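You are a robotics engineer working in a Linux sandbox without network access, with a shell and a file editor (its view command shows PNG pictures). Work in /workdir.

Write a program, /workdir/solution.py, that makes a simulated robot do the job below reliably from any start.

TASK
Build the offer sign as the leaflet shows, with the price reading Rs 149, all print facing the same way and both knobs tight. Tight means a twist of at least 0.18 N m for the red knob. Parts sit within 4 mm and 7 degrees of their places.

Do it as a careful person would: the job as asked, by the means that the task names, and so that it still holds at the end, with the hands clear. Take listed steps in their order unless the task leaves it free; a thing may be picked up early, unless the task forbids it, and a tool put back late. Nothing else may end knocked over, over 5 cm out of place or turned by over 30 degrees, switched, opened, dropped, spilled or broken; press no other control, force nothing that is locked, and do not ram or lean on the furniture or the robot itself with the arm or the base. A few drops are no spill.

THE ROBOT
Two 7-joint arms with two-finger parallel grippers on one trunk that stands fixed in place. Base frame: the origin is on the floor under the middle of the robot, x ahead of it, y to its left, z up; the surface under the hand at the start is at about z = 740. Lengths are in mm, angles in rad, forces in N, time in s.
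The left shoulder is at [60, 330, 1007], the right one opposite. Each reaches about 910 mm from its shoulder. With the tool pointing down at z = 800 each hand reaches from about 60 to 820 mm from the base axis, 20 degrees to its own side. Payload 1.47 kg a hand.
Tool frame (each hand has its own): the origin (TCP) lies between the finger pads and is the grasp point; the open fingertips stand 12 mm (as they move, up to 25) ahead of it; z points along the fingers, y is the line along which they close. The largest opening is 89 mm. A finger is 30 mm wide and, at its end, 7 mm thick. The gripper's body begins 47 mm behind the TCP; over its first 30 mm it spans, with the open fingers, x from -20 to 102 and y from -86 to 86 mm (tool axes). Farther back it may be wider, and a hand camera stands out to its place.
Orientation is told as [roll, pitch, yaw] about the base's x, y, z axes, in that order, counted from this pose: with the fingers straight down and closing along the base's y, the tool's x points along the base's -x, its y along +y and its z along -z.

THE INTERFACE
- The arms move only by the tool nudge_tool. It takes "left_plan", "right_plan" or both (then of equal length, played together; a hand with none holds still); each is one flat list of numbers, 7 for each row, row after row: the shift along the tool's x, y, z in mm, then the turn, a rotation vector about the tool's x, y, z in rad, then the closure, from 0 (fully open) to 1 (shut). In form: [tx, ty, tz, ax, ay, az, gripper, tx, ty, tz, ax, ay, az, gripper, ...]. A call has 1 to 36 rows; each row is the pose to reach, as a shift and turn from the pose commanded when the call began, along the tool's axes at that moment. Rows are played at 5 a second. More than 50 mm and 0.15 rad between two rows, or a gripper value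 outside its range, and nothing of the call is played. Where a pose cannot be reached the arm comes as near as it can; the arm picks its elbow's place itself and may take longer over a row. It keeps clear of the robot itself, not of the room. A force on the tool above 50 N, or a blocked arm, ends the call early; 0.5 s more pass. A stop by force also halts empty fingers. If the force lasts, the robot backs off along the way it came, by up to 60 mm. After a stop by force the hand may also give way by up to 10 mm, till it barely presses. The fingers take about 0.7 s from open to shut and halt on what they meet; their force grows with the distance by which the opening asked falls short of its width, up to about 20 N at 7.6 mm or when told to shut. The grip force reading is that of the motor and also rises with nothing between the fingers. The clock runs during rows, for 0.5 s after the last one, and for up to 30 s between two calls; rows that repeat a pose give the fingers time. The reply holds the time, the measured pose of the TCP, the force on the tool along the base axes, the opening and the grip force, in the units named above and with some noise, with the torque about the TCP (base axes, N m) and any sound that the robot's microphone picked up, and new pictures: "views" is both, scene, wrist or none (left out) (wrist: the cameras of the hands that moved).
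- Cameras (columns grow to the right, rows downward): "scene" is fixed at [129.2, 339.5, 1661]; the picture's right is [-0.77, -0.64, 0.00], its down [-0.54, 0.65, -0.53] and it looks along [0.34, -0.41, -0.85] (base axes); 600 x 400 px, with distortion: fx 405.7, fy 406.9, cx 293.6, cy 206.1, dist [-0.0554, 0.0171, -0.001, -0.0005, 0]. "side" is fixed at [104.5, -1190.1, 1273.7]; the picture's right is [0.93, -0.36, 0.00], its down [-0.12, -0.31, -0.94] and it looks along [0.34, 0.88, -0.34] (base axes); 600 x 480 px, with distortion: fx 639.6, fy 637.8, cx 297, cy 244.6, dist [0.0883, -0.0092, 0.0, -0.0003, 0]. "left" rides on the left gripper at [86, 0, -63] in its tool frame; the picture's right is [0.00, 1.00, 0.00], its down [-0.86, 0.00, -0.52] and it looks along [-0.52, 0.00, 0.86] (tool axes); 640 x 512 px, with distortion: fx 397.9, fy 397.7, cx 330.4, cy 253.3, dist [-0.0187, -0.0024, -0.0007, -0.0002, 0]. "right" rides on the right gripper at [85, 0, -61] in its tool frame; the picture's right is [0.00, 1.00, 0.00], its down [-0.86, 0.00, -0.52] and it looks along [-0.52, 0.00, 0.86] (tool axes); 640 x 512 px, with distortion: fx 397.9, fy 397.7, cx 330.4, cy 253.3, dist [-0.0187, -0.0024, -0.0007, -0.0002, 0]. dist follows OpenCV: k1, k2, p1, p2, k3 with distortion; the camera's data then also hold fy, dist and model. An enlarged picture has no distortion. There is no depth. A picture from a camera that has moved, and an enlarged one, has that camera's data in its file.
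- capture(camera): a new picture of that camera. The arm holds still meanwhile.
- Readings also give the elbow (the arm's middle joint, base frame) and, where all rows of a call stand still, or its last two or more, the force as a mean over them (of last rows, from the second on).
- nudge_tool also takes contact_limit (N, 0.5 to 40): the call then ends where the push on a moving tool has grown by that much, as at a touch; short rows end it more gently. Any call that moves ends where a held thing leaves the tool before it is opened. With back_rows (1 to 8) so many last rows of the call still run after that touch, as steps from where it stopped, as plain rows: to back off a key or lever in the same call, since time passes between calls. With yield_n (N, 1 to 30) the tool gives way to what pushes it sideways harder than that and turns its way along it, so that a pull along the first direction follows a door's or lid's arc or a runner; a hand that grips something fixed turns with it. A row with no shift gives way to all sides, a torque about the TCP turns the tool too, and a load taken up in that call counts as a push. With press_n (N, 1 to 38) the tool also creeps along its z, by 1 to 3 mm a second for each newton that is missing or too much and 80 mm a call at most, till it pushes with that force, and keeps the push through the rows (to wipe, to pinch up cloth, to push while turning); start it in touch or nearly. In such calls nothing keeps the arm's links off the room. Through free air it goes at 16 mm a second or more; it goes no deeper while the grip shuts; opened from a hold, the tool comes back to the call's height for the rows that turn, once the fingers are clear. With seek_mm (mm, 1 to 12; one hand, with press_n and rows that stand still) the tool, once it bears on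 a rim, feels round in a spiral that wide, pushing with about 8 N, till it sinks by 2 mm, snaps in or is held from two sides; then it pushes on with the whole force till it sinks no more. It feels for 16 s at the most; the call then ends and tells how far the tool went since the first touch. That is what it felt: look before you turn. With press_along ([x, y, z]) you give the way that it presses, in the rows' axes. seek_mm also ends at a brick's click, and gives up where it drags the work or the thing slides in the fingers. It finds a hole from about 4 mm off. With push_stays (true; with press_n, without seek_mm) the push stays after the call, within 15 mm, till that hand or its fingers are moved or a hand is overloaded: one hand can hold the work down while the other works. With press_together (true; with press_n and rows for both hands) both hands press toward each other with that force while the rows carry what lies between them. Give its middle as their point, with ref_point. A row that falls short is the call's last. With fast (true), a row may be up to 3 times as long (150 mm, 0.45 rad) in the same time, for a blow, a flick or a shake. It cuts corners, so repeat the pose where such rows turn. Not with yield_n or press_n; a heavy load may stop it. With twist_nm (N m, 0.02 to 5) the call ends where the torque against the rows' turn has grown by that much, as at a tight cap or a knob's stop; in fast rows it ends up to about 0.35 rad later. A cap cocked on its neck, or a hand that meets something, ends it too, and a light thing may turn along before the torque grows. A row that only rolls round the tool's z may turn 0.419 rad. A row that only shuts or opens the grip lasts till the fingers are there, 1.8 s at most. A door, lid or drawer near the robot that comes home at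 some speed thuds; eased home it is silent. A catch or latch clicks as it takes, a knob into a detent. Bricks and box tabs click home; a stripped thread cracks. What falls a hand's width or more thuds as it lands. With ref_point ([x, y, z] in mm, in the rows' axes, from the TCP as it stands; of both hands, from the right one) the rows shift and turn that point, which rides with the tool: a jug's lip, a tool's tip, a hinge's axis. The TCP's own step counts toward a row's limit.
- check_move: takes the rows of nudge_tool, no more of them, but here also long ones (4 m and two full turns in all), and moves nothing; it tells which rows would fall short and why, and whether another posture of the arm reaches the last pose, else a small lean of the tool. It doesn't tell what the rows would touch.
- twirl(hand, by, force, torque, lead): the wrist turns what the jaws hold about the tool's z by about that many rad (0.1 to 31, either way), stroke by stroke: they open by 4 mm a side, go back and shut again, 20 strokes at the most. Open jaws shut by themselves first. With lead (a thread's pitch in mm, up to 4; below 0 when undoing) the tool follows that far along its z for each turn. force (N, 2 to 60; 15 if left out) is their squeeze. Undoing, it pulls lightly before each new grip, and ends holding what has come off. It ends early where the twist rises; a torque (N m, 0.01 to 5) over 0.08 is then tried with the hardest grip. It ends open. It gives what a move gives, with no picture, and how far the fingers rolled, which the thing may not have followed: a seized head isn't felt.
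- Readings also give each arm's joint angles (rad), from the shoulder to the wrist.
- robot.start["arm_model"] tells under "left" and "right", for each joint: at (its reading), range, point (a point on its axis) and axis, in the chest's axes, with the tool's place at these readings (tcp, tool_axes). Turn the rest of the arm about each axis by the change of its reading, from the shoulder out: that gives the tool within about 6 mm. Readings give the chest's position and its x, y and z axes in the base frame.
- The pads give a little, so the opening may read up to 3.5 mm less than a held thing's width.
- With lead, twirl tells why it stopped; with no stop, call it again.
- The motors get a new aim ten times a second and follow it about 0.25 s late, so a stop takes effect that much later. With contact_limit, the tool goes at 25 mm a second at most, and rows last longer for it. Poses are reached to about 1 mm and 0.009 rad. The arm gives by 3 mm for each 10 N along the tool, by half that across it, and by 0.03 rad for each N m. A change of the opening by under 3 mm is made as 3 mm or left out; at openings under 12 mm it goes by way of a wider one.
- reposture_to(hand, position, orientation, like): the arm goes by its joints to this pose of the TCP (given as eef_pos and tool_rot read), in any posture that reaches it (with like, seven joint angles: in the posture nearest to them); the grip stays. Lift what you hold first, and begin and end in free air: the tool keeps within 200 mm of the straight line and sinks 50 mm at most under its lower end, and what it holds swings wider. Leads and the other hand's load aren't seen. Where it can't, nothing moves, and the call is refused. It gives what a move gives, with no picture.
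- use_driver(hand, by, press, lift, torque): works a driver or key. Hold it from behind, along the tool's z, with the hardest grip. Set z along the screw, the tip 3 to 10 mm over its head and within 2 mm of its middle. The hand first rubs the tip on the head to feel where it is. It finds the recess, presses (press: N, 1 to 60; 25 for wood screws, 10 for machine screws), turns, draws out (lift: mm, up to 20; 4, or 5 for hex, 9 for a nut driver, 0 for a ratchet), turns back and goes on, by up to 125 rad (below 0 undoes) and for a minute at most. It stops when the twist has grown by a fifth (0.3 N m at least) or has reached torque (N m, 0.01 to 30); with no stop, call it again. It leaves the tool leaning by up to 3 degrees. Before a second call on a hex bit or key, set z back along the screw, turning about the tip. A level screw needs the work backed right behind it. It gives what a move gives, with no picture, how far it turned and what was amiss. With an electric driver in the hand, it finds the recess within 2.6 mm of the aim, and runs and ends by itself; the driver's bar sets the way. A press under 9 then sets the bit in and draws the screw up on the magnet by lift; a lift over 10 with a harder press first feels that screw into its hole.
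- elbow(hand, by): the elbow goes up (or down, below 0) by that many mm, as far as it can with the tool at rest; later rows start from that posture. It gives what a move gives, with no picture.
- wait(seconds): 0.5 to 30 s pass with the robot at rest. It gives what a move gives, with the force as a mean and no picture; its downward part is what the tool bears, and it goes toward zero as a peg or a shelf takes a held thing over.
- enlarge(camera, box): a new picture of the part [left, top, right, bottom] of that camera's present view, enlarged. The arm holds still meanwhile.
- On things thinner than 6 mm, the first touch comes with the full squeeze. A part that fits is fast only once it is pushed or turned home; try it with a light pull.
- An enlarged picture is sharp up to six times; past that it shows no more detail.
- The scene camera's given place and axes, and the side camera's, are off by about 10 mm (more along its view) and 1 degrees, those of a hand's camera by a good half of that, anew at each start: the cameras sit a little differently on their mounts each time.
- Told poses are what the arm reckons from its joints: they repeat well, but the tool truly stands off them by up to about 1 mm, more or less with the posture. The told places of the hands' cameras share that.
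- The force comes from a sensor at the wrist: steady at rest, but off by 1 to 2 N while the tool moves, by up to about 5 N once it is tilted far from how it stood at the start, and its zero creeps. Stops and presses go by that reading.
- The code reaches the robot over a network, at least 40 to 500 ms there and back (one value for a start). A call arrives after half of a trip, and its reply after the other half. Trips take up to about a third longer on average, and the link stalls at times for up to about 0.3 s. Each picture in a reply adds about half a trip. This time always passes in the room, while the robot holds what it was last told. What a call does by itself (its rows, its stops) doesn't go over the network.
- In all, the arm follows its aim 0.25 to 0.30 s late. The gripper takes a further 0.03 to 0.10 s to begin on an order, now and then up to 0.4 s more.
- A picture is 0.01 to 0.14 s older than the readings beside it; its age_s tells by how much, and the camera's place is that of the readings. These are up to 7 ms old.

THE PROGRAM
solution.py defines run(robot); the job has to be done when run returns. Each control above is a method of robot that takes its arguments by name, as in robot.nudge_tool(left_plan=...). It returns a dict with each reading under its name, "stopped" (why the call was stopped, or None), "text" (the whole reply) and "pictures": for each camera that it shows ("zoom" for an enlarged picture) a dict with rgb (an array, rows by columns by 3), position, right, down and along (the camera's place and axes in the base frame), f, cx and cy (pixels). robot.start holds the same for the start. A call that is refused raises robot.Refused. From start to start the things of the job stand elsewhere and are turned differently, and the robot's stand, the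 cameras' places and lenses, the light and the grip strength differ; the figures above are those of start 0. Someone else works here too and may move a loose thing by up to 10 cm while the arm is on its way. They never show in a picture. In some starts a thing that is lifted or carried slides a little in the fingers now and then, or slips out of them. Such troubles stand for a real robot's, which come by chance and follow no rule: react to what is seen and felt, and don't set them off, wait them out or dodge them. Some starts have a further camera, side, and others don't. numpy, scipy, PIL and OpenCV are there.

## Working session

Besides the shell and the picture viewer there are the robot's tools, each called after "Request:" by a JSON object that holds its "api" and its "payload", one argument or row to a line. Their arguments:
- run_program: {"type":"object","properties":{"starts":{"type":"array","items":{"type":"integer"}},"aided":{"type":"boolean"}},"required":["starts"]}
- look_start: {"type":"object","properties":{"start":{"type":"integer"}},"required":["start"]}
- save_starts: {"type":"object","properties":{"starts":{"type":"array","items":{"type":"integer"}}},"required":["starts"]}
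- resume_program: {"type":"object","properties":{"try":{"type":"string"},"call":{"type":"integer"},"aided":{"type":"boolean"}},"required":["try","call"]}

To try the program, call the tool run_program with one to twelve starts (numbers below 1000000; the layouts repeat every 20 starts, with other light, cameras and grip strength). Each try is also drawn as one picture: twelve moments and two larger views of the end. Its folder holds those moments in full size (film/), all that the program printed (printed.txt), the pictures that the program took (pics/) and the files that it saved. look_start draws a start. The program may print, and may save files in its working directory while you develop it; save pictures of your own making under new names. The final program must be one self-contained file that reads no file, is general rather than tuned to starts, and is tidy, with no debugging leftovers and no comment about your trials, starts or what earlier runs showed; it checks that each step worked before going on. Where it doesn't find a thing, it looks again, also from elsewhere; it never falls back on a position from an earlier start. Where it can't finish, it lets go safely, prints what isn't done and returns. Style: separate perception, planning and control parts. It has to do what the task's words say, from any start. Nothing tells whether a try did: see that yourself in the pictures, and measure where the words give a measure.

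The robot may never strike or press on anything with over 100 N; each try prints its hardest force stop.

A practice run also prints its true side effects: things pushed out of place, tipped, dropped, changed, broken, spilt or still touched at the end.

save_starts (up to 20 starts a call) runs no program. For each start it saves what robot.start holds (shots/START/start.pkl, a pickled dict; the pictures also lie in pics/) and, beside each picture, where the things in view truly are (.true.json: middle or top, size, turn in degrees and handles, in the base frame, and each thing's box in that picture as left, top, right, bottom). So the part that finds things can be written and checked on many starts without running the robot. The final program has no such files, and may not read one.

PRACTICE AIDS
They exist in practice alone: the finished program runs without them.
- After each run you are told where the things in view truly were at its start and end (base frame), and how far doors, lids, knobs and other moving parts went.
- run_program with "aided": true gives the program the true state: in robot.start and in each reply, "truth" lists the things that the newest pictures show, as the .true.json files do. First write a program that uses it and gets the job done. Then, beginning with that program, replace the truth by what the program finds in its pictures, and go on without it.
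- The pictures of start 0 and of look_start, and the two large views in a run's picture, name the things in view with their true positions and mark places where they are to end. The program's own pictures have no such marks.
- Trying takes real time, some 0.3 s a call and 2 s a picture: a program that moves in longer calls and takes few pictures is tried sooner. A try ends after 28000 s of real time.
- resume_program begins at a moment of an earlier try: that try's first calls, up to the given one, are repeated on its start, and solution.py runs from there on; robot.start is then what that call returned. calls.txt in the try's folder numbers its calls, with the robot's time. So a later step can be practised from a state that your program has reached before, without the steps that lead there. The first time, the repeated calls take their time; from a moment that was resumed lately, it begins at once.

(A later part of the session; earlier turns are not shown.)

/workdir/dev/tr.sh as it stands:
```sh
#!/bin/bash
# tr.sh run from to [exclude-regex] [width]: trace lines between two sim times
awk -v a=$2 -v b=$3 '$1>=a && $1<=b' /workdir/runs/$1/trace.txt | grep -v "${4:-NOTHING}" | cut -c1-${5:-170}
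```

Request:
{"api": "run_program", "payload": {
  "starts": [155,150,141,146,147,144,142,148,149,152,153,154]
}}

```text
start 155: the program ran to its end; ended at 1436 s after 808 calls; force stops 0; side effects: none; picture: runs/043_start155/film.png
truly, at the start (base frame, mm): sign foot middle [589.0, 67.0, 757.0], turned 3.0 degrees; sign post middle [553.0, 300.0, 824.0], turned -101.0 degrees; sign post middle [621.0, 287.0, 824.0], turned -101.0 degrees; red price rail middle [648.0, 425.0, 763.0], turned -11.0 degrees; rupee price block middle [593.0, -227.0, 781.0], turned -99.0 degrees; one price block middle [680.0, -165.0, 781.0], turned -99.0 degrees; four price block middle [696.0, -314.0, 766.0], turned -99.0 degrees; nine price block middle [606.0, -153.0, 781.0], turned -99.0 degrees; black top rail middle [635.0, 356.0, 768.0], turned -11.0 degrees; offer poster middle [741.0, -248.0, 781.0], turned -99.0 degrees; red knob middle [544.0, -175.0, 754.0], turned 81.0 degrees; red knob middle [531.0, -254.0, 754.0], turned 81.0 degrees; sign frame tray middle [635.0, 361.0, 754.0], turned -101.0 degrees
truly, at the end (base frame, mm): sign foot middle [544.0, 31.0, 757.0], turned -47.0 degrees; sign post middle [476.0, 105.0, 830.0], turned -140.0 degrees; sign post middle [612.0, -42.0, 830.0], turned 39.0 degrees; red price rail middle [544.0, 31.0, 815.0], turned -47.0 degrees; rupee price block middle [504.0, 75.0, 846.0], turned -45.0 degrees; one price block middle [531.0, 45.0, 846.0], turned -45.0 degrees; four price block middle [558.0, 17.0, 846.0], turned -45.0 degrees; nine price block middle [587.0, -14.0, 846.0], turned -45.0 degrees; black top rail middle [544.0, 31.0, 900.0], turned -47.0 degrees; offer poster middle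 [545.0, 30.0, 932.0], turned -47.0 degrees; red knob middle [476.0, 105.0, 905.0], turned 18.0 degrees; red knob middle [612.0, -43.0, 905.0], turned -131.0 degrees; seven price block middle [582.0, -298.0, 781.0], turned -99.0 degrees
725s pick !! the fingers met something at the knob
1041s pick !! the knob has moved
The sign is built.
sim 1436s cpu 68s calls 808

start 150: the program ran to its end; ended at 1525 s after 795 calls; force stops 0; side effects: none; picture: runs/043_start150/film.png
truly, at the start (base frame, mm): sign foot middle [509.0, -53.0, 757.0], turned 33.0 degrees; sign post middle [386.0, 163.0, 824.0], turned -90.0 degrees; sign post middle [456.0, 162.0, 824.0], turned -90.0 degrees; red price rail middle [443.0, 344.0, 761.0], turned -3.0 degrees; rupee price block middle [443.0, -311.0, 781.0], turned -91.0 degrees; one price block middle [520.0, -238.0, 781.0], turned -91.0 degrees; four price block middle [552.0, -473.0, 750.0], turned -163.0 degrees; nine price block middle [445.0, -236.0, 781.0], turned -91.0 degrees; black top rail middle [427.0, 258.0, 768.0], turned 179.0 degrees; offer poster middle [590.0, -312.0, 781.0], turned -91.0 degrees; red knob middle [387.0, -267.0, 754.0], turned 89.0 degrees; red knob middle [385.0, -347.0, 754.0], turned 89.0 degrees; seven price block middle [441.0, -383.0, 781.0], turned -91.0 degrees; five price block middle [518.0, -310.0, 781.0], turned -91.0 degrees; price block tray middle [483.0, -309.0, 752.0], turned -91.0 degrees; sign frame tray middle [457.0, 237.0, 754.0], turned -90.0 degrees
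truly, at the end (base frame, mm): sign foot middle [509.0, -53.0, 757.0], turned 33.0 degrees; sign post middle [593.0, 2.0, 830.0], turned -151.0 degrees; sign post middle [425.0, -107.0, 830.0], turned -60.0 degrees; red price rail middle [509.0, -53.0, 815.0], turned 33.0 degrees; rupee price block middle [459.0, -85.0, 846.0], turned 35.0 degrees; one price block middle [494.0, -63.0, 846.0], turned 36.0 degrees; four price block middle [526.0, -42.0, 846.0], turned 35.0 degrees; nine price block middle [561.0, -19.0, 846.0], turned 36.0 degrees; black top rail middle [509.0, -53.0, 900.0], turned -147.0 degrees; offer poster middle [509.0, -52.0, 932.0], turned 33.0 degrees; red knob middle [593.0, 2.0, 905.0], turned 130.0 degrees; red knob middle [425.0, -107.0, 905.0], turned 99.0 degrees; seven price block middle [440.0, -389.0, 781.0], turned -90.0 degrees; five price block middle [516.0, -315.0, 781.0], turned -91.0 degrees; price block tray middle [481.0, -314.0, 752.0], turned -91.0 degrees; sign frame tray middle [457.0, 237.0, 754.0], turned -90.0 degrees
652s pick !! the fingers met something at the knob
1022s pick !! the knob has moved
1046s pick !! the knob doesn't come free
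The sign is built.
sim 1525s cpu 63s calls 794

start 141: the program ran to its end; ended at 1543 s after 786 calls; force stops 0; side effects: none; picture: runs/043_start141/film.png
truly, at the start (base frame, mm): sign foot middle [686.0, -22.0, 757.0], turned -130.0 degrees; sign post middle [567.0, 193.0, 824.0], turned -91.0 degrees; sign post middle [637.0, 193.0, 824.0], turned -91.0 degrees; red price rail middle [659.0, 341.0, 763.0], turned 13.0 degrees; rupee price block middle [628.0, -305.0, 781.0], turned -91.0 degrees; one price block middle [704.0, -231.0, 781.0], turned -91.0 degrees; four price block middle [702.0, -375.0, 781.0], turned -91.0 degrees; nine price block middle [629.0, -230.0, 781.0], turned -91.0 degrees; black top rail middle [637.0, 263.0, 768.0], turned -1.0 degrees; offer poster middle [775.0, -304.0, 781.0], turned -91.0 degrees; red knob middle [572.0, -261.0, 754.0], turned 89.0 degrees; red knob middle [570.0, -341.0, 754.0], turned 89.0 degrees; seven price block middle [627.0, -377.0, 781.0], turned -91.0 degrees; sign frame tray middle [637.0, 268.0, 754.0], turned -91.0 degrees; five price block middle [703.0, -303.0, 781.0], turned -91.0 degrees; price block tray middle [668.0, -303.0, 752.0], turned -91.0 degrees
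truly, at the end (base frame, mm): sign foot middle [553.0, -6.0, 757.0], turned -91.0 degrees; sign post middle [555.0, 94.0, 830.0], turned 176.0 degrees; sign post middle [552.0, -106.0, 830.0], turned -95.0 degrees; red price rail middle [553.0, -6.0, 815.0], turned -91.0 degrees; rupee price block middle [554.0, 54.0, 846.0], turned -88.0 degrees; one price block middle [554.0, 12.0, 846.0], turned -89.0 degrees; four price block middle [553.0, -26.0, 846.0], turned -89.0 degrees; nine price block middle [552.0, -68.0, 846.0], turned -89.0 degrees; black top rail middle [553.0, -6.0, 900.0], turned -91.0 degrees; offer poster middle [553.0, -5.0, 932.0], turned -91.0 degrees; red knob middle [555.0, 94.0, 905.0], turned -31.0 degrees; red knob middle [552.0, -106.0, 905.0], turned 145.0 degrees; seven price block middle [595.0, -371.0, 781.0], turned -92.0 degrees
The sign is built.
sim 1542s cpu 71s calls 786

start 146: the program ran to its end; ended at 1318 s after 738 calls; force stops 0; side effects: none; picture: runs/043_start146/film.png
truly, at the start (base frame, mm): sign foot middle [674.0, -15.0, 757.0], turned 175.0 degrees; sign post middle [605.0, 220.0, 824.0], turned -92.0 degrees; sign post middle [675.0, 217.0, 824.0], turned -92.0 degrees; red price rail middle [660.0, 383.0, 762.0], turned -171.0 degrees; rupee price block middle [614.0, -256.0, 781.0], turned -96.0 degrees; one price block middle [696.0, -188.0, 781.0], turned -96.0 degrees; four price block middle [746.0, -425.0, 750.0], turned 141.0 degrees; nine price block middle [622.0, -181.0, 781.0], turned -96.0 degrees; black top rail middle [523.0, 189.0, 758.0], turned 104.0 degrees; offer poster middle [761.0, -267.0, 781.0], turned -96.0 degrees; red knob middle [562.0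, -207.0, 754.0], turned 84.0 degrees; red knob middle [554.0, -287.0, 754.0], turned 84.0 degrees; sign frame tray middle [678.0, 292.0, 754.0], turned -92.0 degrees; seven price block middle [607.0, -327.0, 781.0], turned -96.0 degrees; five price block middle [689.0, -260.0, 781.0], turned -96.0 degrees; price block tray middle [654.0, -257.0, 752.0], turned -96.0 degrees
truly, at the end (base frame, mm): sign foot middle [615.0, 2.0, 757.0], turned 179.0 degrees; sign post middle [515.0, 4.0, 830.0], turned -5.0 degrees; sign post middle [715.0, 1.0, 830.0], turned -93.0 degrees; red price rail middle [615.0, 3.0, 815.0], turned 179.0 degrees; rupee price block middle [674.0, 2.0, 846.0], turned -179.0 degrees; one price block middle [634.0, 2.0, 846.0], turned -179.0 degrees; four price block middle [595.0, 3.0, 846.0], turned -179.0 degrees; nine price block middle [553.0, 4.0, 846.0], turned -179.0 degrees; black top rail middle [615.0, 3.0, 900.0], turned 179.0 degrees; offer poster middle [615.0, 3.0, 932.0], turned 179.0 degrees; red knob middle [515.0, 4.0, 905.0], turned 67.0 degrees; red knob middle [715.0, 1.0, 905.0], turned 71.0 degrees; seven price block middle [606.0, -327.0, 781.0], turned -96.0 degrees
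truly, parts that move: brown sampler box right back ear turns from 90 (shut) to 0 (open) degrees: 0 at the start, 0 to 0 on the way, 0 at the end; brown sampler box right front ear turns from 90 (shut) to 0 (open) degrees: -0 at the start, -0 to -0 on the way, -0 at the end; brown sampler box right side turns from 90 (shut) to 0 (open) degrees: -0 at the start, -0 to -0 on the way, -0 at the end; brown sampler box right lid wing turns from 90 (shut) to 0 (open) degrees: 0 at the start, 0 to 0 on the way, 0 at the end
The sign is built.
sim 1318s cpu 62s calls 738

start 147: the program ran to its end; ended at 1246 s after 722 calls; force stops 0; side effects: none; picture: runs/043_start147/film.png
truly, at the start (base frame, mm): sign foot middle [593.0, -29.0, 757.0], turned -13.0 degrees; sign post middle [478.0, 223.0, 824.0], turned -94.0 degrees; sign post middle [548.0, 219.0, 824.0], turned -94.0 degrees; red price rail middle [550.0, 414.0, 754.0], turned 176.0 degrees; rupee price block middle [536.0, -265.0, 781.0], turned -100.0 degrees; one price block middle [623.0, -204.0, 781.0], turned -100.0 degrees; four price block middle [598.0, -346.0, 781.0], turned -100.0 degrees; nine price block middle [549.0, -191.0, 781.0], turned -100.0 degrees; black top rail middle [553.0, 288.0, 768.0], turned -4.0 degrees; offer poster middle [682.0, -288.0, 781.0], turned -100.0 degrees; red knob middle [488.0, -213.0, 754.0], turned 80.0 degrees; red knob middle [474.0, -292.0, 754.0], turned 80.0 degrees; seven price block middle [524.0, -336.0, 781.0], turned -100.0 degrees; five price block middle [611.0, -275.0, 781.0], turned -100.0 degrees; price block tray middle [576.0, -269.0, 752.0], turned -100.0 degrees; sign frame tray middle [553.0, 293.0, 754.0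], turned -94.0 degrees
truly, at the end (base frame, mm): sign foot middle [542.0, -6.0, 757.0], turned -4.0 degrees; sign post middle [642.0, -14.0, 830.0], turned -9.0 degrees; sign post middle [443.0, 1.0, 830.0], turned -98.0 degrees; red price rail middle [542.0, -6.0, 815.0], turned -4.0 degrees; rupee price block middle [483.0, -2.0, 846.0], turned -3.0 degrees; one price block middle [524.0, -5.0, 846.0], turned -3.0 degrees; four price block middle [562.0, -8.0, 846.0], turned -2.0 degrees; nine price block middle [604.0, -11.0, 846.0], turned -2.0 degrees; black top rail middle [542.0, -6.0, 900.0], turned -4.0 degrees; offer poster middle [542.0, -6.0, 932.0], turned -4.0 degrees; red knob middle [443.0, 1.0, 905.0], turned 127.0 degrees; red knob middle [642.0, -14.0, 905.0], turned 47.0 degrees; seven price block middle [535.0, -334.0, 781.0], turned -100.0 degrees; sign frame tray middle [553.0, 293.0, 754.0], turned -94.0 degrees
580s pick !! the knob has moved
The sign is built.
sim 1246s cpu 63s calls 722

start 144: the program ran to its end; ended at 1230 s after 703 calls; force stops 0; side effects: none; picture: runs/043_start144/film.png
truly, at the start (base frame, mm): sign foot middle [610.0, -8.0, 757.0], turned 174.0 degrees; sign post middle [508.0, 265.0, 824.0], turned -91.0 degrees; sign post middle [578.0, 264.0, 824.0], turned -91.0 degrees; red price rail middle [543.0, 396.0, 763.0], turned 176.0 degrees; rupee price block middle [517.0, -221.0, 781.0], turned -86.0 degrees; one price block middle [587.0, -142.0, 781.0], turned -86.0 degrees; four price block middle [596.0, -286.0, 781.0], turned -86.0 degrees; nine price block middle [512.0, -147.0, 781.0], turned -86.0 degrees; black top rail middle [553.0, 469.0, 753.0], turned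 -5.0 degrees; offer poster middle [664.0, -209.0, 781.0], turned -86.0 degrees; red knob middle [458.0, -182.0, 754.0], turned 94.0 degrees; red knob middle [463.0, -262.0, 754.0], turned 94.0 degrees; seven price block middle [522.0, -293.0, 781.0], turned -86.0 degrees; five price block middle [592.0, -214.0, 781.0], turned -86.0 degrees; price block tray middle [557.0, -216.0, 752.0], turned -86.0 degrees; sign frame tray middle [579.0, 338.0, 754.0], turned -91.0 degrees
truly, at the end (base frame, mm): sign foot middle [541.0, 3.0, 757.0], turned 175.0 degrees; sign post middle [640.0, -7.0, 830.0], turned -8.0 degrees; sign post middle [441.0, 12.0, 830.0], turned -9.0 degrees; red price rail middle [541.0, 3.0, 815.0], turned 175.0 degrees; rupee price block middle [599.0, -3.0, 846.0], turned 177.0 degrees; one price block middle [559.0, 1.0, 846.0], turned 177.0 degrees; four price block middle [521.0, 4.0, 846.0], turned 177.0 degrees; nine price block middle [478.0, 8.0, 846.0], turned 177.0 degrees; black top rail middle [540.0, 2.0, 900.0], turned -5.0 degrees; offer poster middle [540.0, 2.0, 932.0], turned 175.0 degrees; red knob middle [640.0, -7.0, 905.0], turned 61.0 degrees; red knob middle [441.0, 11.0, 905.0], turned 55.0 degrees; seven price block middle [521.0, -293.0, 781.0], turned -86.0 degrees; sign frame tray middle [579.0, 338.0, 754.0], turned -91.0 degrees
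The sign is built.
sim 1230s cpu 55s calls 703

start 142: the program ran to its end; ended at 1292 s after 701 calls; force stops 0; side effects: none; picture: runs/043_start142/film.png
truly, at the start (base frame, mm): sign foot middle [587.0, 49.0, 757.0], turned -87.0 degrees; sign post middle [500.0, 297.0, 824.0], turned -93.0 degrees; sign post middle [570.0, 294.0, 824.0], turned -93.0 degrees; red price rail middle [462.0, 291.0, 759.0], turned -94.0 degrees; rupee price block middle [502.0, -212.0, 781.0], turned -93.0 degrees; one price block middle [581.0, -141.0, 781.0], turned -93.0 degrees; four price block middle [596.0, -313.0, 779.0], turned 177.0 degrees; nine price block middle [506.0, -137.0, 781.0], turned -93.0 degrees; black top rail middle [689.0, 245.0, 764.0], turned -88.0 degrees; offer poster middle [651.0, -217.0, 781.0], turned -93.0 degrees; red knob middle [448.0, -166.0, 754.0], turned 87.0 degrees; red knob middle [443.0, -246.0, 754.0], turned 87.0 degrees; seven price block middle [498.0, -284.0, 781.0], turned -93.0 degrees; five price block middle [577.0, -213.0, 781.0], turned -93.0 degrees; price block tray middle [542.0, -211.0, 752.0], turned -93.0 degrees; sign frame tray middle [574.0, 369.0, 754.0], turned -93.0 degrees
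truly, at the end (base frame, mm): sign foot middle [544.0, 48.0, 757.0], turned -56.0 degrees; sign post middle [600.0, -36.0, 830.0], turned -150.0 degrees; sign post middle [488.0, 131.0, 830.0], turned -149.0 degrees; red price rail middle [544.0, 48.0, 815.0], turned -56.0 degrees; rupee price block middle [511.0, 97.0, 846.0], turned -54.0 degrees; one price block middle [534.0, 63.0, 846.0], turned -54.0 degrees; four price block middle [555.0, 31.0, 846.0], turned -54.0 degrees; nine price block middle [578.0, -4.0, 846.0], turned -54.0 degrees; black top rail middle [544.0, 48.0, 900.0], turned -56.0 degrees; offer poster middle [546.0, 48.0, 932.0], turned -56.0 degrees; red knob middle [488.0, 131.0, 905.0], turned 175.0 degrees; red knob middle [600.0, -36.0, 905.0], turned 17.0 degrees; seven price block middle [499.0, -284.0, 781.0], turned -93.0 degrees; sign frame tray middle [574.0, 369.0, 754.0], turned -93.0 degrees
The sign is built.
sim 1292s cpu 61s calls 701

start 148: the program ran to its end; ended at 1373 s after 753 calls; force stops 0; side effects: none; picture: runs/043_start148/film.png
truly, at the start (base frame, mm): sign foot middle [533.0, 43.0, 757.0], turned -17.0 degrees; sign post middle [445.0, 270.0, 824.0], turned -90.0 degrees; sign post middle [515.0, 270.0, 824.0], turned -90.0 degrees; red price rail middle [451.0, 425.0, 763.0], turned -155.0 degrees; rupee price block middle [477.0, -211.0, 781.0], turned -87.0 degrees; one price block middle [549.0, -133.0, 781.0], turned -87.0 degrees; four price block middle [612.0, -335.0, 773.0], turned -18.0 degrees; nine price block middle [474.0, -137.0, 781.0], turned -87.0 degrees; black top rail middle [515.0, 340.0, 768.0], turned 0.0 degrees; offer poster middle [624.0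, -202.0, 781.0], turned -87.0 degrees; red knob middle [418.0, -171.0, 754.0], turned 93.0 degrees; red knob middle [422.0, -251.0, 754.0], turned 93.0 degrees; five price block middle [552.0, -205.0, 781.0], turned -87.0 degrees; seven price block middle [480.0, -283.0, 781.0], turned -87.0 degrees; price block tray middle [517.0, -207.0, 752.0], turned -87.0 degrees; sign frame tray middle [515.0, 345.0, 754.0], turned -90.0 degrees
truly, at the end (base frame, mm): sign foot middle [510.0, 42.0, 757.0], turned -24.0 degrees; sign post middle [601.0, 2.0, 830.0], turned -118.0 degrees; sign post middle [418.0, 83.0, 830.0], turned -117.0 degrees; red price rail middle [509.0, 42.0, 815.0], turned -24.0 degrees; rupee price block middle [455.0, 66.0, 846.0], turned -22.0 degrees; one price block middle [493.0, 50.0, 846.0], turned -22.0 degrees; four price block middle [528.0, 34.0, 846.0], turned -22.0 degrees; nine price block middle [566.0, 17.0, 846.0], turned -22.0 degrees; black top rail middle [509.0, 43.0, 900.0], turned -24.0 degrees; offer poster middle [510.0, 43.0, 932.0], turned -24.0 degrees; red knob middle [418.0, 83.0, 905.0], turned 37.0 degrees; red knob middle [601.0, 2.0, 905.0], turned 41.0 degrees; seven price block middle [479.0, -283.0, 781.0], turned -87.0 degrees; sign frame tray middle [515.0, 345.0, 754.0], turned -90.0 degrees
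The sign is built.
sim 1373s cpu 63s calls 753

start 149: the program ran to its end; ended at 1814 s after 863 calls; force stops 0; side effects: none; picture: runs/043_start149/film.png
truly, at the start (base frame, mm): sign foot middle [486.0, -98.0, 757.0], turned 155.0 degrees; sign post middle [462.0, 116.0, 824.0], turned -79.0 degrees; sign post middle [530.0, 129.0, 824.0], turned -79.0 degrees; red price rail middle [518.0, 257.0, 763.0], turned 7.0 degrees; rupee price block middle [470.0, -368.0, 781.0], turned -94.0 degrees; one price block middle [551.0, -299.0, 781.0], turned -94.0 degrees; four price block middle [540.0, -443.0, 781.0], turned -94.0 degrees; nine price block middle [476.0, -294.0, 781.0], turned -94.0 degrees; black top rail middle [517.0, 198.0, 768.0], turned 11.0 degrees; offer poster middle [617.0, -377.0, 781.0], turned -94.0 degrees; red knob middle [417.0, -321.0, 754.0], turned 86.0 degrees; red knob middle [410.0, -401.0, 754.0], turned 86.0 degrees; five price block middle [545.0, -371.0, 781.0], turned -94.0 degrees; seven price block middle [465.0, -440.0, 781.0], turned -94.0 degrees; price block tray middle [510.0, -369.0, 752.0], turned -94.0 degrees; sign frame tray middle [516.0, 203.0, 754.0], turned -79.0 degrees
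truly, at the end (base frame, mm): sign foot middle [476.0, -68.0, 757.0], turned 172.0 degrees; sign post middle [377.0, -54.0, 830.0], turned 78.0 degrees; sign post middle [575.0, -83.0, 830.0], turned 79.0 degrees; red price rail middle [476.0, -69.0, 815.0], turned 172.0 degrees; rupee price block middle [535.0, -77.0, 846.0], turned 174.0 degrees; one price block middle [494.0, -71.0, 846.0], turned 174.0 degrees; four price block middle [457.0, -66.0, 846.0], turned 174.0 degrees; nine price block middle [415.0, -60.0, 846.0], turned 174.0 degrees; black top rail middle [476.0, -68.0, 900.0], turned -8.0 degrees; offer poster middle [477.0, -68.0, 932.0], turned 172.0 degrees; red knob middle [575.0, -83.0, 905.0], turned 46.0 degrees; red knob middle [377.0, -54.0, 905.0], turned 43.0 degrees; seven price block middle [464.0, -440.0, 781.0], turned -94.0 degrees; five price block middle [544.0, -371.0, 781.0], turned -94.0 degrees; price block tray middle [509.0, -369.0, 752.0], turned -95.0 degrees
242s insert !! the right arm stopped: stopped in row 6 (right hand): the held thing left the tool; the commanded pose is now the measured one
271s confirm !! the post isn't seated
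355s take_anyhow !! the post can't be grasped
445s take_anyhow !! the post can't be grasped
The sign is built.
sim 1814s cpu 81s calls 862

start 152: the program ran to its end; ended at 3368 s after 1972 calls; force stops 0; side effects: none; picture: runs/043_start152/film.png
truly, at the start (base frame, mm): sign foot middle [576.0, -115.0, 757.0], turned 166.0 degrees; sign post middle [504.0, 113.0, 824.0], turned -89.0 degrees; sign post middle [574.0, 114.0, 824.0], turned -89.0 degrees; red price rail middle [513.0, 283.0, 762.0], turned -14.0 degrees; rupee price block middle [546.0, -389.0, 781.0], turned -103.0 degrees; one price block middle [636.0, -333.0, 781.0], turned -103.0 degrees; four price block middle [604.0, -473.0, 781.0], turned -103.0 degrees; nine price block middle [563.0, -316.0, 781.0], turned -103.0 degrees; black top rail middle [654.0, 99.0, 764.0], turned -98.0 degrees; offer poster middle [690.0, -419.0, 781.0], turned -103.0 degrees; red knob middle [500.0, -335.0, 754.0], turned 77.0 degrees; red knob middle [482.0, -413.0, 754.0], turned 77.0 degrees; seven price block middle [530.0, -460.0, 781.0], turned -103.0 degrees; five price block middle [620.0, -403.0, 781.0], turned -103.0 degrees; price block tray middle [586.0, -395.0, 752.0], turned -103.0 degrees; sign frame tray middle [572.0, 189.0, 754.0], turned -89.0 degrees
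truly, at the end (base frame, mm): sign foot middle [526.0, -74.0, 757.0], turned -154.0 degrees; sign post middle [616.0, -30.0, 830.0], turned -157.0 degrees; sign post middle [436.0, -118.0, 830.0], turned -158.0 degrees; red price rail middle [526.0, -74.0, 815.0], turned -154.0 degrees; rupee price block middle [580.0, -48.0, 846.0], turned -152.0 degrees; one price block middle [543.0, -66.0, 846.0], turned -155.0 degrees; four price block middle [509.0, -83.0, 846.0], turned -152.0 degrees; nine price block middle [471.0, -101.0, 846.0], turned -152.0 degrees; black top rail middle [527.0, -74.0, 900.0], turned -154.0 degrees; offer poster middle [525.0, -74.0, 932.0], turned -154.0 degrees; red knob middle [436.0, -118.0, 905.0], turned 81.0 degrees; red knob middle [616.0, -30.0, 905.0], turned 86.0 degrees; seven price block middle [529.0, -459.0, 781.0], turned -103.0 degrees; five price block middle [619.0, -403.0, 781.0], turned -103.0 degrees; price block tray middle [585.0, -395.0, 752.0], turned -103.0 degrees
The sign is built.
sim 3367s cpu 183s calls 1972

start 153: the program ran to its end; ended at 1266 s after 666 calls; force stops 0; side effects: none; picture: runs/043_start153/film.png
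truly, at the start (base frame, mm): sign foot middle [494.0, -35.0, 757.0], turned -120.0 degrees; sign post middle [445.0, 178.0, 824.0], turned -95.0 degrees; sign post middle [514.0, 173.0, 824.0], turned -95.0 degrees; red price rail middle [568.0, 304.0, 763.0], turned 2.0 degrees; rupee price block middle [489.0, -303.0, 781.0], turned -91.0 degrees; one price block middle [566.0, -230.0, 781.0], turned -91.0 degrees; four price block middle [628.0, -437.0, 773.0], turned 172.0 degrees; nine price block middle [491.0, -228.0, 781.0], turned -91.0 degrees; black top rail middle [616.0, 223.0, 767.0], turned -177.0 degrees; offer poster middle [636.0, -303.0, 781.0], turned -91.0 degrees; red knob middle [433.0, -259.0, 754.0], turned 89.0 degrees; red knob middle [432.0, -339.0, 754.0], turned 89.0 degrees; sign frame tray middle [521.0, 247.0, 754.0], turned -95.0 degrees; seven price block middle [488.0, -375.0, 781.0], turned -91.0 degrees; five price block middle [564.0, -302.0, 781.0], turned -91.0 degrees; price block tray middle [529.0, -301.0, 752.0], turned -91.0 degrees
truly, at the end (base frame, mm): sign foot middle [494.0, -35.0, 757.0], turned -120.0 degrees; sign post middle [544.0, 51.0, 830.0], turned 147.0 degrees; sign post middle [444.0, -122.0, 830.0], turned 56.0 degrees; red price rail middle [494.0, -35.0, 815.0], turned -120.0 degrees; rupee price block middle [524.0, 16.0, 846.0], turned -118.0 degrees; one price block middle [504.0, -19.0, 846.0], turned -117.0 degrees; four price block middle [484.0, -52.0, 846.0], turned -118.0 degrees; nine price block middle [463.0, -89.0, 846.0], turned -119.0 degrees; black top rail middle [494.0, -36.0, 900.0], turned 60.0 degrees; offer poster middle [493.0, -37.0, 932.0], turned -120.0 degrees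; red knob middle [444.0, -122.0, 905.0], turned 121.0 degrees; red knob middle [544.0, 51.0, 905.0], turned -166.0 degrees; seven price block middle [485.0, -376.0, 781.0], turned -91.0 degrees; five price block middle [562.0, -303.0, 781.0], turned -91.0 degrees; price block tray middle [527.0, -302.0, 752.0], turned -91.0 degrees
579s pick !! the fingers didn't close on the knob
The sign is built.
sim 1266s cpu 58s calls 666

start 154: the program ran to its end; ended at 1302 s after 705 calls; force stops 0; side effects: none; picture: runs/043_start154/film.png
truly, at the start (base frame, mm): sign foot middle [654.0, 37.0, 757.0], turned -92.0 degrees; sign post middle [545.0, 220.0, 824.0], turned -90.0 degrees; sign post middle [615.0, 220.0, 824.0], turned -90.0 degrees; red price rail middle [609.0, 418.0, 758.0], turned 149.0 degrees; rupee price block middle [572.0, -271.0, 781.0], turned -95.0 degrees; one price block middle [654.0, -203.0, 781.0], turned -95.0 degrees; four price block middle [640.0, -347.0, 781.0], turned -95.0 degrees; nine price block middle [579.0, -196.0, 781.0], turned -95.0 degrees; black top rail middle [700.0, 291.0, 767.0], turned -165.0 degrees; offer poster middle [719.0, -282.0, 781.0], turned -95.0 degrees; red knob middle [520.0, -222.0, 754.0], turned 85.0 degrees; red knob middle [512.0, -302.0, 754.0], turned 85.0 degrees; seven price block middle [565.0, -342.0, 781.0], turned -95.0 degrees; five price block middle [647.0, -275.0, 781.0], turned -95.0 degrees; price block tray middle [612.0, -272.0, 752.0], turned -95.0 degrees; sign frame tray middle [615.0, 295.0, 754.0], turned -90.0 degrees
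truly, at the end (base frame, mm): sign foot middle [560.0, 47.0, 757.0], turned -38.0 degrees; sign post middle [639.0, -15.0, 830.0], turned 49.0 degrees; sign post middle [481.0, 109.0, 830.0], turned -130.0 degrees; red price rail middle [560.0, 47.0, 815.0], turned -38.0 degrees; rupee price block middle [513.0, 84.0, 846.0], turned -36.0 degrees; one price block middle [545.0, 59.0, 846.0], turned -36.0 degrees; four price block middle [575.0, 35.0, 846.0], turned -36.0 degrees; nine price block middle [608.0, 9.0, 846.0], turned -36.0 degrees; black top rail middle [560.0, 47.0, 900.0], turned 142.0 degrees; offer poster middle [560.0, 48.0, 932.0], turned -37.0 degrees; red knob middle [481.0, 109.0, 905.0], turned 25.0 degrees; red knob middle [639.0, -15.0, 905.0], turned -160.0 degrees; seven price block middle [565.0, -343.0, 781.0], turned -95.0 degrees
The sign is built.
sim 1301s cpu 55s calls 705
```

```bash
cd /workdir; grep -n " install\|tighten\|set_down\|insert" runs/043_start152/trace.txt | cut -d: -f2- | cut -c1-130 | head -70
```

```text
  174 #68 p15 install post foot [-100.0,0,12]
  199 #83 p18  insert foot@[526.4, -74.4, 757.0] y-153 l0 [-100.0, 0.0, 12.0]
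  228 #102 p22 install post foot [100.0,0,12]
  252 #115 p24  insert foot@[526.7, -74.0, 757.0] y-153 l0 [100.0, 0.0, 12.0]
  280 #134 p28 install price rail foot [0,0,66.6]
  300 #146 p30  insert foot@[525.7, -75.2, 757.0] y-153 l0 [0.0, 0.0, 66.6]
  336 #166 p34 install Rs price rail [-59.7,0,6]
  378 #184 p37  insert price rail@[525.8, -75.5, 814.6] y-153 l0 [-59.7, 0.0, 6.0]
  410 #204 p41 install 1 price rail [-18.6,0,6]
  429 #216 p43  insert price rail@[527.1, -73.5, 814.7] y-153 l0 [-18.6, 0.0, 6.0]
  460 #236 p47 install 4 price rail [19.4,0,6]
  480 #248 p49  insert price rail@[526.9, -73.9, 814.7] y-153 l0 [19.4, 0.0, 6.0]
  512 #268 p53 install 9 price rail [61.9,0,6]
  531 #280 p55  insert price rail@[526.6, -73.7, 814.7] y-153 l0 [61.9, 0.0, 6.0]
  573 #302 p59 install top rail foot [0,0,147]
  636 #330 p65  insert foot@[526.9, -73.8, 757.0] y-153 l0 [0.0, 0.0, 147.0]
  788 #439 p81  set_down [525.72, -75.51, 887.0]
  822 #455 p84 install top rail foot [0,0,147]
  843 #467 p86  insert foot@[525.7, -75.5, 757.0] y-153 l0 [0.0, 0.0, 147.0]
  998 #577 p102  set_down [525.55, -75.33, 887.0]
 1032 #593 p105 install top rail foot [0,0,147]
 1053 #605 p107  insert foot@[525.6, -75.3, 757.0] y-153 l0 [0.0, 0.0, 147.0]
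 1209 #715 p123  set_down [525.59, -75.3, 887.0]
 1243 #731 p126 install top rail foot [0,0,147]
 1264 #743 p128  insert foot@[525.6, -75.3, 757.0] y-153 l0 [0.0, 0.0, 147.0]
 1419 #853 p144  set_down [525.55, -75.42, 887.0]
 1452 #869 p147 install top rail foot [0,0,147]
 1473 #881 p149  insert foot@[525.5, -75.4, 757.0] y-153 l0 [0.0, 0.0, 147.0]
 1628 #991 p165  set_down [525.75, -75.53, 887.0]
 1662 #1007 p168 install top rail foot [0,0,147]
 1683 #1019 p170  insert foot@[525.7, -75.5, 757.0] y-153 l0 [0.0, 0.0, 147.0]
 1838 #1129 p186  set_down [525.75, -75.81, 887.0]
 1872 #1145 p189 install top rail foot [0,0,147]
 1893 #1157 p191  insert foot@[525.8, -75.8, 757.0] y-153 l0 [0.0, 0.0, 147.0]
 2077 #1288 p210  set_down [525.62, -75.09, 887.0]
 2111 #1304 p213 install top rail foot [0,0,147]
 2132 #1316 p215  insert foot@[525.6, -75.1, 757.0] y-153 l0 [0.0, 0.0, 147.0]
 2297 #1433 p232  set_down [525.66, -75.62, 887.0]
 2331 #1449 p235 install top rail foot [0,0,147]
 2352 #1461 p237  insert foot@[525.7, -75.6, 757.0] y-154 l0 [0.0, 0.0, 147.0]
 2507 #1571 p253  set_down [525.28, -75.3, 887.0]
 2542 #1587 p256 install top rail foot [0,0,147]
 2563 #1599 p258  insert foot@[525.3, -75.3, 757.0] y-154 l0 [0.0, 0.0, 147.0]
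 2591 #1615 p261 install knob top rail [-100.0,0,16.2]
 2616 #1628 p263  insert top rail@[525.2, -75.2, 900.0] y-153 l0 [-100.0, 0.0, 16.2]
 2640 #1642 p266 tighten knob@[615.3, -29.7, 911.2] y-153 l0 top rail@[525.6, -73.9, 900.0] y-153 l0
 2947 #1773 p266 install knob top rail [100.0,0,16.2]
 2967 #1785 p268  insert top rail@[525.6, -73.9, 900.0] y-153 l0 [100.0, 0.0, 16.2]
 2988 #1799 p271 tighten knob@[436.3, -117.0, 911.4] y-154 l0 top rail@[526.3, -73.4, 900.1] y-154 l0
 3300 #1935 p271 install poster top rail [0,0,10]
 3318 #1947 p273  insert top rail@[526.3, -73.4, 900.1] y-154 l0 [0.0, 0.0, 10.0]
```

```bash
cd /workdir; dev/tr.sh 043_start149 225 560 "wrench\|set_fingers\|study" 210 | head -70
```

```text
  225 #92 p21   follow post s0.75 c1.00 [0.78 0.77] [142 176] d [-0.4  0.5  0.1] [-0.   0.   0.8]
  239 #101 p22   follow post s0.77 held n119 d [0. 0. 0.] [-0.  0.  0.]
  239 #101 p22  insert foot@[476.1, -68.5, 757.0] y171 l0 [-100.0, 0.0, 12.0]
  242 #102 p22   >> nudge_tool {} stopped in row 6 (right hand): the held thing left the tool; the commanded pose is now the measured one
  242 #102 p22   !! Setback the right arm stopped: stopped in row 6 (right hand): the held thing left the tool; the commanded pose is now the measured one
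  242 #102 p22 recover
  245 #104 p22 install post foot [-100.0,0,12]
  245 #104 p22  trace_slip [575.13, -82.74, 752.0]
  247 #105 p22  confirm post@[575.1, -82.7, 829.5] y171 l0
  255 #111 p24   follow foot s0.85 c1.00 [0.92 0.82] [233 261] d [ 0.4 -0.3  0. ] [-0. -0. -0.]
  255 #111 p24   follow post s0.00 c0.00 [0.19 0.17] [ 88 123] d [-2.6  0.2 -0.1] [-1.   0.2  0. ]
  255 #111 p24   lose post@[574.7, -82.4, 829.5] y171 l0
  255 #111 p24    search [574.74, -82.44, 829.5]
  271 #118 p26     = take_stock price rail@[518.0, 257.6, 763.4] y6 l1 s0.93 | poster@[615.9, -375.9, 780.2] y-94 l0 s0.85 | block@[470.4, -367.9, 781.6] y85 l0 s0.84 | block@[550.9, -299.5, 782.6] y85 l0 s0.82
  271 #118 p26   !! Setback the post isn't seated
  271 #118 p26 recover
  277 #121 p26 install post foot [-100.0,0,12]
  277 #121 p26  park right
  284 #123 p26  pick post@[531.2, 129.5, 823.2] y15 l0 G([0, 0, 125] a[0.0, 0.0, -1.0] w12)
  289 #126 p27   follow post s0.73 c1.00 [0.78 0.66 0.78] [124 147 178] d [-0.8 -0.3  0.1] [-0.3  0.1 -3. ]
  304 #135 p28   follow post s0.92 held n222 d [ 0.   0.2 -0. ] [ 0.1  0.  -0.1]
  304 #135 p28  insert foot@[475.8, -68.2, 757.0] y171 l0 [-100.0, 0.0, 12.0]
  312 #139 p29   follow post s0.89 held n218 d [0.  0.1 0.1] [-0.2 -0.1 -0.1]
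  312 #139 p29   follow foot s0.82 c1.00 [0.86] [243] d [-0.9  0.5 -0.1] [-0.   0.   0.1]
  318 #143 p30   follow post s0.97 held n219 d [ 0.1  0.  -0. ] [-0.1  0.1 -0. ]
  318 #143 p30   follow foot s0.84 c1.00 [0.87] [303] d [-0.4  0.  -0.2] [-0.  0.  0.]
  328 #149 p30  confirm post@[576.0, -83.0, 829.5] y171 l0
  336 #155 p32   follow foot s0.89 c1.00 [0.88 0.94] [328 268] d [ 0.3 -0.2 -0.1] [-0.  -0.  -0.1]
  336 #155 p32   follow post s0.85 c1.00 [0.95 0.81] [148 164] d [-0.2  0.1 -0.3] [-0.  -0.1  0.3]
  336 #155 p32 install post foot [100.0,0,12]
  336 #155 p32  take_anyhow post@[529.3, -130.2, 756.9] y-91 l102
  336 #155 p32   lose post@[529.3, -130.2, 756.9] y-91 l102
  336 #155 p32    search [529.3, -130.17, 756.88]
  336 #155 p32     park left
  355 #163 p34     = take_stock price rail@[518.0, 257.6, 763.4] y6 l1 s0.93 | poster@[615.9, -375.9, 780.2] y-94 l0 s0.85 | block@[470.4, -367.9, 781.6] y85 l0 s0.84 | block@[550.9, -299.5, 782.6] y85 l0 s0.82
  355 #163 p34   !! Setback the post can't be grasped
  355 #163 p34 recover
  361 #166 p34 install post foot [100.0,0,12]
  361 #166 p34  take_anyhow post@[529.7, -130.1, 758.6] y-118 l101
  361 #166 p34   pick post@[529.7, -130.1, 758.6] y-118 l101 G([22, 0, 92] a[-0.8, -0.0, -0.6] w12)
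  371 #170 p35    follow post s0.76 c1.00 [0.76 0.79 0.78] [106 119 188] d [-1.2 -0.5  0.7] [0.1 0.7 1.9]
  386 #179 p36    follow post s0.91 held n101 d [-0.  0. -0.] [0.  0.  0.1]
  386 #179 p36  set_down [377.69, -54.22, 752.0]
  393 #182 p37   follow post s0.82 held n89 d [-0.  -0.2  0.4] [0.1 0.9 0.1]
  416 #194 p39   follow post s0.00 c0.00 [0.08 0.13] [138  94] d [-0.5  0.4  0.4] [0.9 0.3 0. ]
  416 #194 p39   follow post s0.00 c0.00 [0.11] [93] d [-0.2  0.4  0. ] [-0. -0. -0.]
  416 #194 p39   lose post@[515.3, -189.9, 816.9] y107 l17
  416 #194 p39    search [515.34, -189.88, 816.86]
  430 #201 p41     = take_stock price rail@[518.0, 257.6, 763.4] y6 l1 s0.93 | poster@[615.9, -375.9, 780.2] y-94 l0 s0.85 | block@[470.4, -367.9, 781.6] y85 l0 s0.84 | block@[550.9, -299.5, 782.6] y85 l0 s0.82
  430 #201 p41 install post foot [100.0,0,12]
  430 #201 p41  take_anyhow post@[505.7, -241.7, 755.9] y86 l81
  430 #201 p41   lose post@[505.7, -241.7, 755.9] y86 l81
  430 #201 p41    search [505.69, -241.7, 755.91]
  445 #208 p43     = take_stock price rail@[518.0, 257.6, 763.4] y6 l1 s0.93 | poster@[615.9, -375.9, 780.2] y-94 l0 s0.85 | block@[470.4, -367.9, 781.6] y85 l0 s0.84 | block@[550.9, -299.5, 782.6] y85 l0 s0.82
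  445 #208 p43   !! Setback the post can't be grasped
  445 #208 p43 recover
  451 #211 p43 install post foot [100.0,0,12]
  451 #211 p43  search [476.66, -348.54, 757.0]
  465 #218 p45   = take_stock price rail@[518.0, 257.6, 763.4] y6 l1 s0.93 | poster@[615.9, -375.9, 780.2] y-94 l0 s0.85 | block@[470.4, -367.9, 781.6] y85 l0 s0.84 | block@[550.9, -299.5, 782.6] y85 l0 s0.82 |
  465 #218 p45  search [476.66, 211.46, 757.0]
  465 #218 p45   park right
  469 #219 p45    unwind
  485 #227 p47   = take_stock price rail@[518.0, 257.6, 763.4] y6 l1 s0.93 | poster@[615.9, -375.9, 780.2] y-94 l0 s0.85 | block@[470.4, -367.9, 781.6] y85 l0 s0.84 | block@[550.9, -299.5, 782.6] y85 l0 s0.82 |
  485 #227 p47  search [476.66, -68.54, 757.0]
  485 #227 p47   park left
  494 #229 p47    unwind
  510 #237 p49   = take_stock price rail@[518.0, 257.6, 763.4] y6 l1 s0.93 | poster@[615.9, -375.9, 780.2] y-94 l0 s0.85 | block@[470.4, -367.9, 781.6] y85 l0 s0.84 | block@[550.9, -299.5, 782.6] y85 l0 s0.82 |
  510 #237 p49  take_anyhow post@[506.9, -236.9, 755.5] y104 l82
  510 #237 p49   pick post@[506.9, -236.9, 755.5] y104 l82 G([19, 0, 73] a[-1.0, 0.0, 0.3] w12)
  521 #241 p50    follow post s0.83 c1.00 [0.92 0.72 0.86] [106  85 183] d [-0.4  0.1  4.7] [-0.   0.5 -2. ]
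```

```bash
cd /workdir; dev/tr.sh 043_start152 560 790 "set_fingers" 170 | cut -c1-170 | head -120
```

```text
  562 #298 p58    unwind
  573 #302 p59   follow foot s0.92 c1.00 [0.99 0.88] [185 126] d [-0.3  0.3  0.2] [-0. -0.  0.]
  573 #302 p59   follow 9 s0.88 c1.00 [0.99 0.91] [56 85] d [ 0.4 -0.4  0. ] [-0.7 -0.4  2.5]
  573 #302 p59 install top rail foot [0,0,147]
  573 #302 p59  search [526.9, -353.83, 757.0]
  589 #309 p61   = take_stock poster@[690.1, -418.5, 778.6] y-102 l2 s0.89 | 7@[531.5, -459.7, 780.2] y-102 l0 s0.78 | knob@[483.1, -412.0, 753.7] y-5 l3 s0.79 | knob@[50
  589 #309 p61  search [526.9, 206.17, 757.0]
  589 #309 p61   park right
  609 #317 p63   = take_stock poster@[690.1, -418.5, 778.6] y-102 l2 s0.89 | 7@[531.5, -459.7, 780.2] y-102 l0 s0.78 | knob@[483.1, -412.0, 753.7] y-5 l3 s0.79 | knob@[50
  609 #317 p63  pick top rail@[661.6, 129.4, 758.3] y82 l2 G([0, 0, 37] a[0.0, 0.0, -1.0] w10)
  621 #321 p64   follow top rail s0.71 c1.00 [0.66 0.71 0.76] [226 227 357] d [0.3 2.9 4. ] [ 0.4  0.5 -0.2]
  628 #324 p64   = wrench [-0.7, -0.5, -0.2, 0.07, -0.12, 0.01] at [658.4, 131.6, 786.8] w30.0
  633 #327 p64   = wrench [-0.8, -0.7, -1.2, 0.12, -0.14, 0.01] at [658.7, 131.7, 804.9] w9.8
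  636 #330 p65   follow top rail s0.71 held n343 d [ 0.   0.  -0.1] [-0.1  0.1  0.1]
  636 #330 p65  insert foot@[526.9, -73.8, 757.0] y-153 l0 [0.0, 0.0, 147.0]
  642 #333 p66   follow top rail s0.62 held n341 d [-0.  -0.2  0.1] [-0.4 -0.2  0.1]
  642 #333 p66   follow foot s0.94 c1.00 [1.] [162] d [2.  0.7 0. ] [-0.   0.  -0.1]
  646 #335 p66   = wrench [-0.5, -0.4, -0.4, 0.07, -0.08, 0.0] at [525.2, -75.8, 952.3] w9.8
  649 #337 p66   = wrench [-0.3, -0.1, 2.2, -0.09, 0.2, -0.01] at [525.6, -75.6, 943.6] w9.8
  652 #340 p67   follow top rail s0.65 held n339 d [ 0.1 -0.1 -1.4] [ 0.4  0.2 -0. ]
  652 #340 p67   follow foot s0.90 c1.00 [1.] [95] d [-0.3 -0.  -0. ] [-0.  -0.   0.1]
  656 #342 p67   = wrench [-0.6, -0.3, -0.9, 0.05, -0.12, 0.01] at [526.3, -75.8, 950.9] w9.8
  659 #344 p67   = wrench [-0.5, -0.1, 3.4, -0.15, 0.27, 0.0] at [526.1, -76.2, 943.4] w9.8
  662 #347 p68   follow top rail s0.66 held n342 d [ 0.1 -0.  -0.2] [0.1 0.2 0. ]
  662 #347 p68   follow foot s0.90 c1.00 [1.] [94] d [ 0.2  0.  -0. ] [-0. -0. -0.]
  665 #349 p68   = wrench [-0.7, 0.0, -0.9, 0.01, -0.12, 0.0] at [524.9, -75.0, 950.2] w9.8
  668 #351 p68   = wrench [-0.5, -0.1, 3.8, -0.14, 0.29, -0.01] at [525.7, -74.1, 942.5] w9.8
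  671 #354 p69   follow top rail s0.60 held n342 d [-0. -0. -0.] [0.  0.1 0. ]
  671 #354 p69   follow foot s0.92 c1.00 [1.] [116] d [-0.2 -0.   0. ] [-0. -0.  0.]
  675 #356 p69   = wrench [-0.1, -0.5, -0.7, 0.07, -0.03, 0.0] at [527.2, -75.1, 949.6] w9.8
  678 #358 p69   = wrench [-0.8, 0.1, 3.5, -0.15, 0.21, -0.01] at [526.9, -74.9, 942.7] w9.8
  681 #361 p70   follow top rail s0.64 held n341 d [ 0. -0.  2.] [-0.6 -0.3  0.1]
  681 #361 p70   follow foot s0.90 c1.00 [1.] [93] d [-0.3  0.2 -0. ] [-0.  -0.   0.1]
  684 #363 p70   = wrench [-0.6, -0.4, -1.0, 0.05, -0.11, 0.0] at [525.1, -74.3, 951.7] w9.8
  688 #365 p70   = wrench [-0.6, -0.4, 1.7, -0.08, 0.14, 0.01] at [525.4, -74.3, 942.4] w9.8
  690 #368 p71   follow top rail s0.65 held n343 d [ 0.1  0.  -1.5] [ 0.2  0.7 -0.1]
  690 #368 p71   follow foot s0.90 c1.00 [1.] [95] d [ 0.2 -0.2  0. ] [-0.   0.  -0.1]
  694 #370 p71   = wrench [-0.4, -0.3, -0.9, 0.04, -0.08, 0.0] at [526.0, -73.6, 950.5] w9.8
  697 #372 p71   = wrench [-0.6, 0.0, 3.7, -0.16, 0.29, -0.02] at [526.7, -74.9, 942.6] w9.8
  700 #375 p72   follow top rail s0.62 held n344 d [ 0.   0.  -0.2] [0.3 0.2 0. ]
  700 #375 p72   follow foot s0.90 c1.00 [1.] [93] d [ 0.1 -0.  -0. ] [-0.  -0.   0.1]
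  704 #377 p72   = wrench [-0.5, 0.0, -0.5, 0.0, -0.09, 0.0] at [525.2, -75.7, 949.8] w9.8
  706 #379 p72   = wrench [-0.4, -0.3, 3.7, -0.1, 0.29, -0.01] at [525.7, -76.4, 942.4] w9.8
  709 #382 p73   follow top rail s0.68 held n341 d [ 0.3 -0.  -1.1] [ 0.4  0.2 -0. ]
  709 #382 p73   follow foot s0.90 c1.00 [1.] [92] d [ 0.   0.1 -0. ] [-0. -0. -0.]
  713 #384 p73   = wrench [-0.4, -0.5, -0.9, 0.08, -0.07, 0.0] at [528.1, -74.5, 948.8] w9.8
  716 #386 p73   = wrench [-0.7, -0.2, 3.9, -0.14, 0.25, 0.0] at [527.4, -74.5, 941.7] w9.8
  719 #389 p74   follow top rail s0.58 held n344 d [-0.1  0.   2.5] [-0.9  0.1  0.1]
  719 #389 p74   follow foot s0.90 c1.00 [1.] [90] d [ 0.1  0.1 -0. ] [-0. -0. -0.]
  723 #391 p74   = wrench [-0.6, -0.1, -1.3, 0.02, -0.11, 0.01] at [524.5, -75.3, 950.8] w9.8
  726 #393 p74   = wrench [-0.3, -0.4, 2.2, -0.07, 0.2, 0.02] at [524.5, -75.5, 941.9] w9.8
  728 #396 p75   follow top rail s0.62 held n346 d [ 0.1  0.  -0.8] [ 0.3  0.9 -0.1]
  728 #396 p75   follow foot s0.90 c1.00 [1.] [92] d [ 0.1 -0.2 -0. ] [-0. -0. -0.]
  732 #398 p75   = wrench [-0.4, -0.5, -0.8, 0.08, -0.09, 0.0] at [527.4, -75.1, 950.5] w9.8
  735 #400 p75   = wrench [-0.7, -0.2, 2.7, -0.1, 0.21, -0.01] at [527.4, -76.3, 942.9] w9.8
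  738 #403 p76   follow top rail s0.60 held n348 d [ 0.   0.  -0.1] [0.1 0.1 0. ]
  738 #403 p76   follow foot s0.90 c1.00 [1.] [92] d [ 0.1 -0.1 -0. ] [-0. -0.  0.]
  742 #405 p76   = wrench [-0.3, -0.6, -0.8, 0.1, -0.06, 0.0] at [524.3, -74.3, 949.8] w9.8
  745 #407 p76   = wrench [-0.8, -0.4, 3.5, -0.1, 0.19, 0.0] at [524.6, -74.2, 942.9] w9.8
  748 #410 p77   follow top rail s0.67 held n347 d [ 0.   0.  -0.3] [ 0.3  0.2 -0. ]
  748 #410 p77   follow foot s0.90 c1.00 [1.] [90] d [-0.4  0.  -0. ] [-0. -0. -0.]
  751 #412 p77   = wrench [-0.6, -0.3, -0.7, 0.05, -0.11, 0.0] at [526.0, -72.8, 949.6] w9.8
  754 #414 p77   = wrench [-0.3, -0.1, 3.2, -0.14, 0.29, 0.0] at [527.1, -73.6, 942.4] w9.8
  757 #417 p78   follow top rail s0.62 held n349 d [ 0.   0.1 -0.2] [ 0.   0.2 -0. ]
  757 #417 p78   follow foot s0.90 c1.00 [1.] [89] d [ 0.1  0.3 -0. ] [-0. -0.  0.]
  761 #419 p78   = wrench [-0.6, -0.6, -0.8, 0.09, -0.11, 0.0] at [526.1, -77.0, 949.6] w9.8
  764 #421 p78   = wrench [-0.3, -0.4, 3.7, -0.09, 0.3, 0.0] at [526.6, -76.7, 942.4] w9.8
  767 #424 p79   follow top rail s0.64 held n348 d [ 0.  0. -0.] [-0.1  0.1  0. ]
  767 #424 p79   follow foot s0.90 c1.00 [1.] [90] d [-0.1  0.1 -0. ] [-0. -0.  0.]
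  770 #426 p79   = wrench [-0.8, -0.5, -0.5, 0.08, -0.14, 0.0] at [527.5, -76.7, 949.3] w9.8
  774 #428 p79   = wrench [-0.4, 0.0, 2.8, -0.12, 0.22, 0.0] at [527.5, -76.9, 941.8] w9.8
  776 #431 p80   follow top rail s0.61 held n349 d [ 0.  0. -0.] [-0.   0.1  0. ]
  776 #431 p80   follow foot s0.90 c1.00 [1.] [90] d [ 0.1 -0.3 -0. ] [-0. -0. -0.]
  780 #433 p80   = wrench [-0.6, -0.5, -0.6, 0.07, -0.11, 0.0] at [525.4, -73.2, 949.8] w9.8
  783 #435 p80   = wrench [-0.6, -0.4, 3.4, -0.11, 0.24, 0.0] at [525.9, -73.8, 941.9] w9.8
  786 #438 p81   follow top rail s0.65 held n357 d [ 0.2  0.  -0.2] [ 0.3  1.3 -0. ]
  786 #438 p81   follow foot s0.90 c1.00 [1.] [89] d [ 0.1  0.3 -0. ] [-0. -0.  0.]
  788 #439 p81  set_down [525.72, -75.51, 887.0]
```

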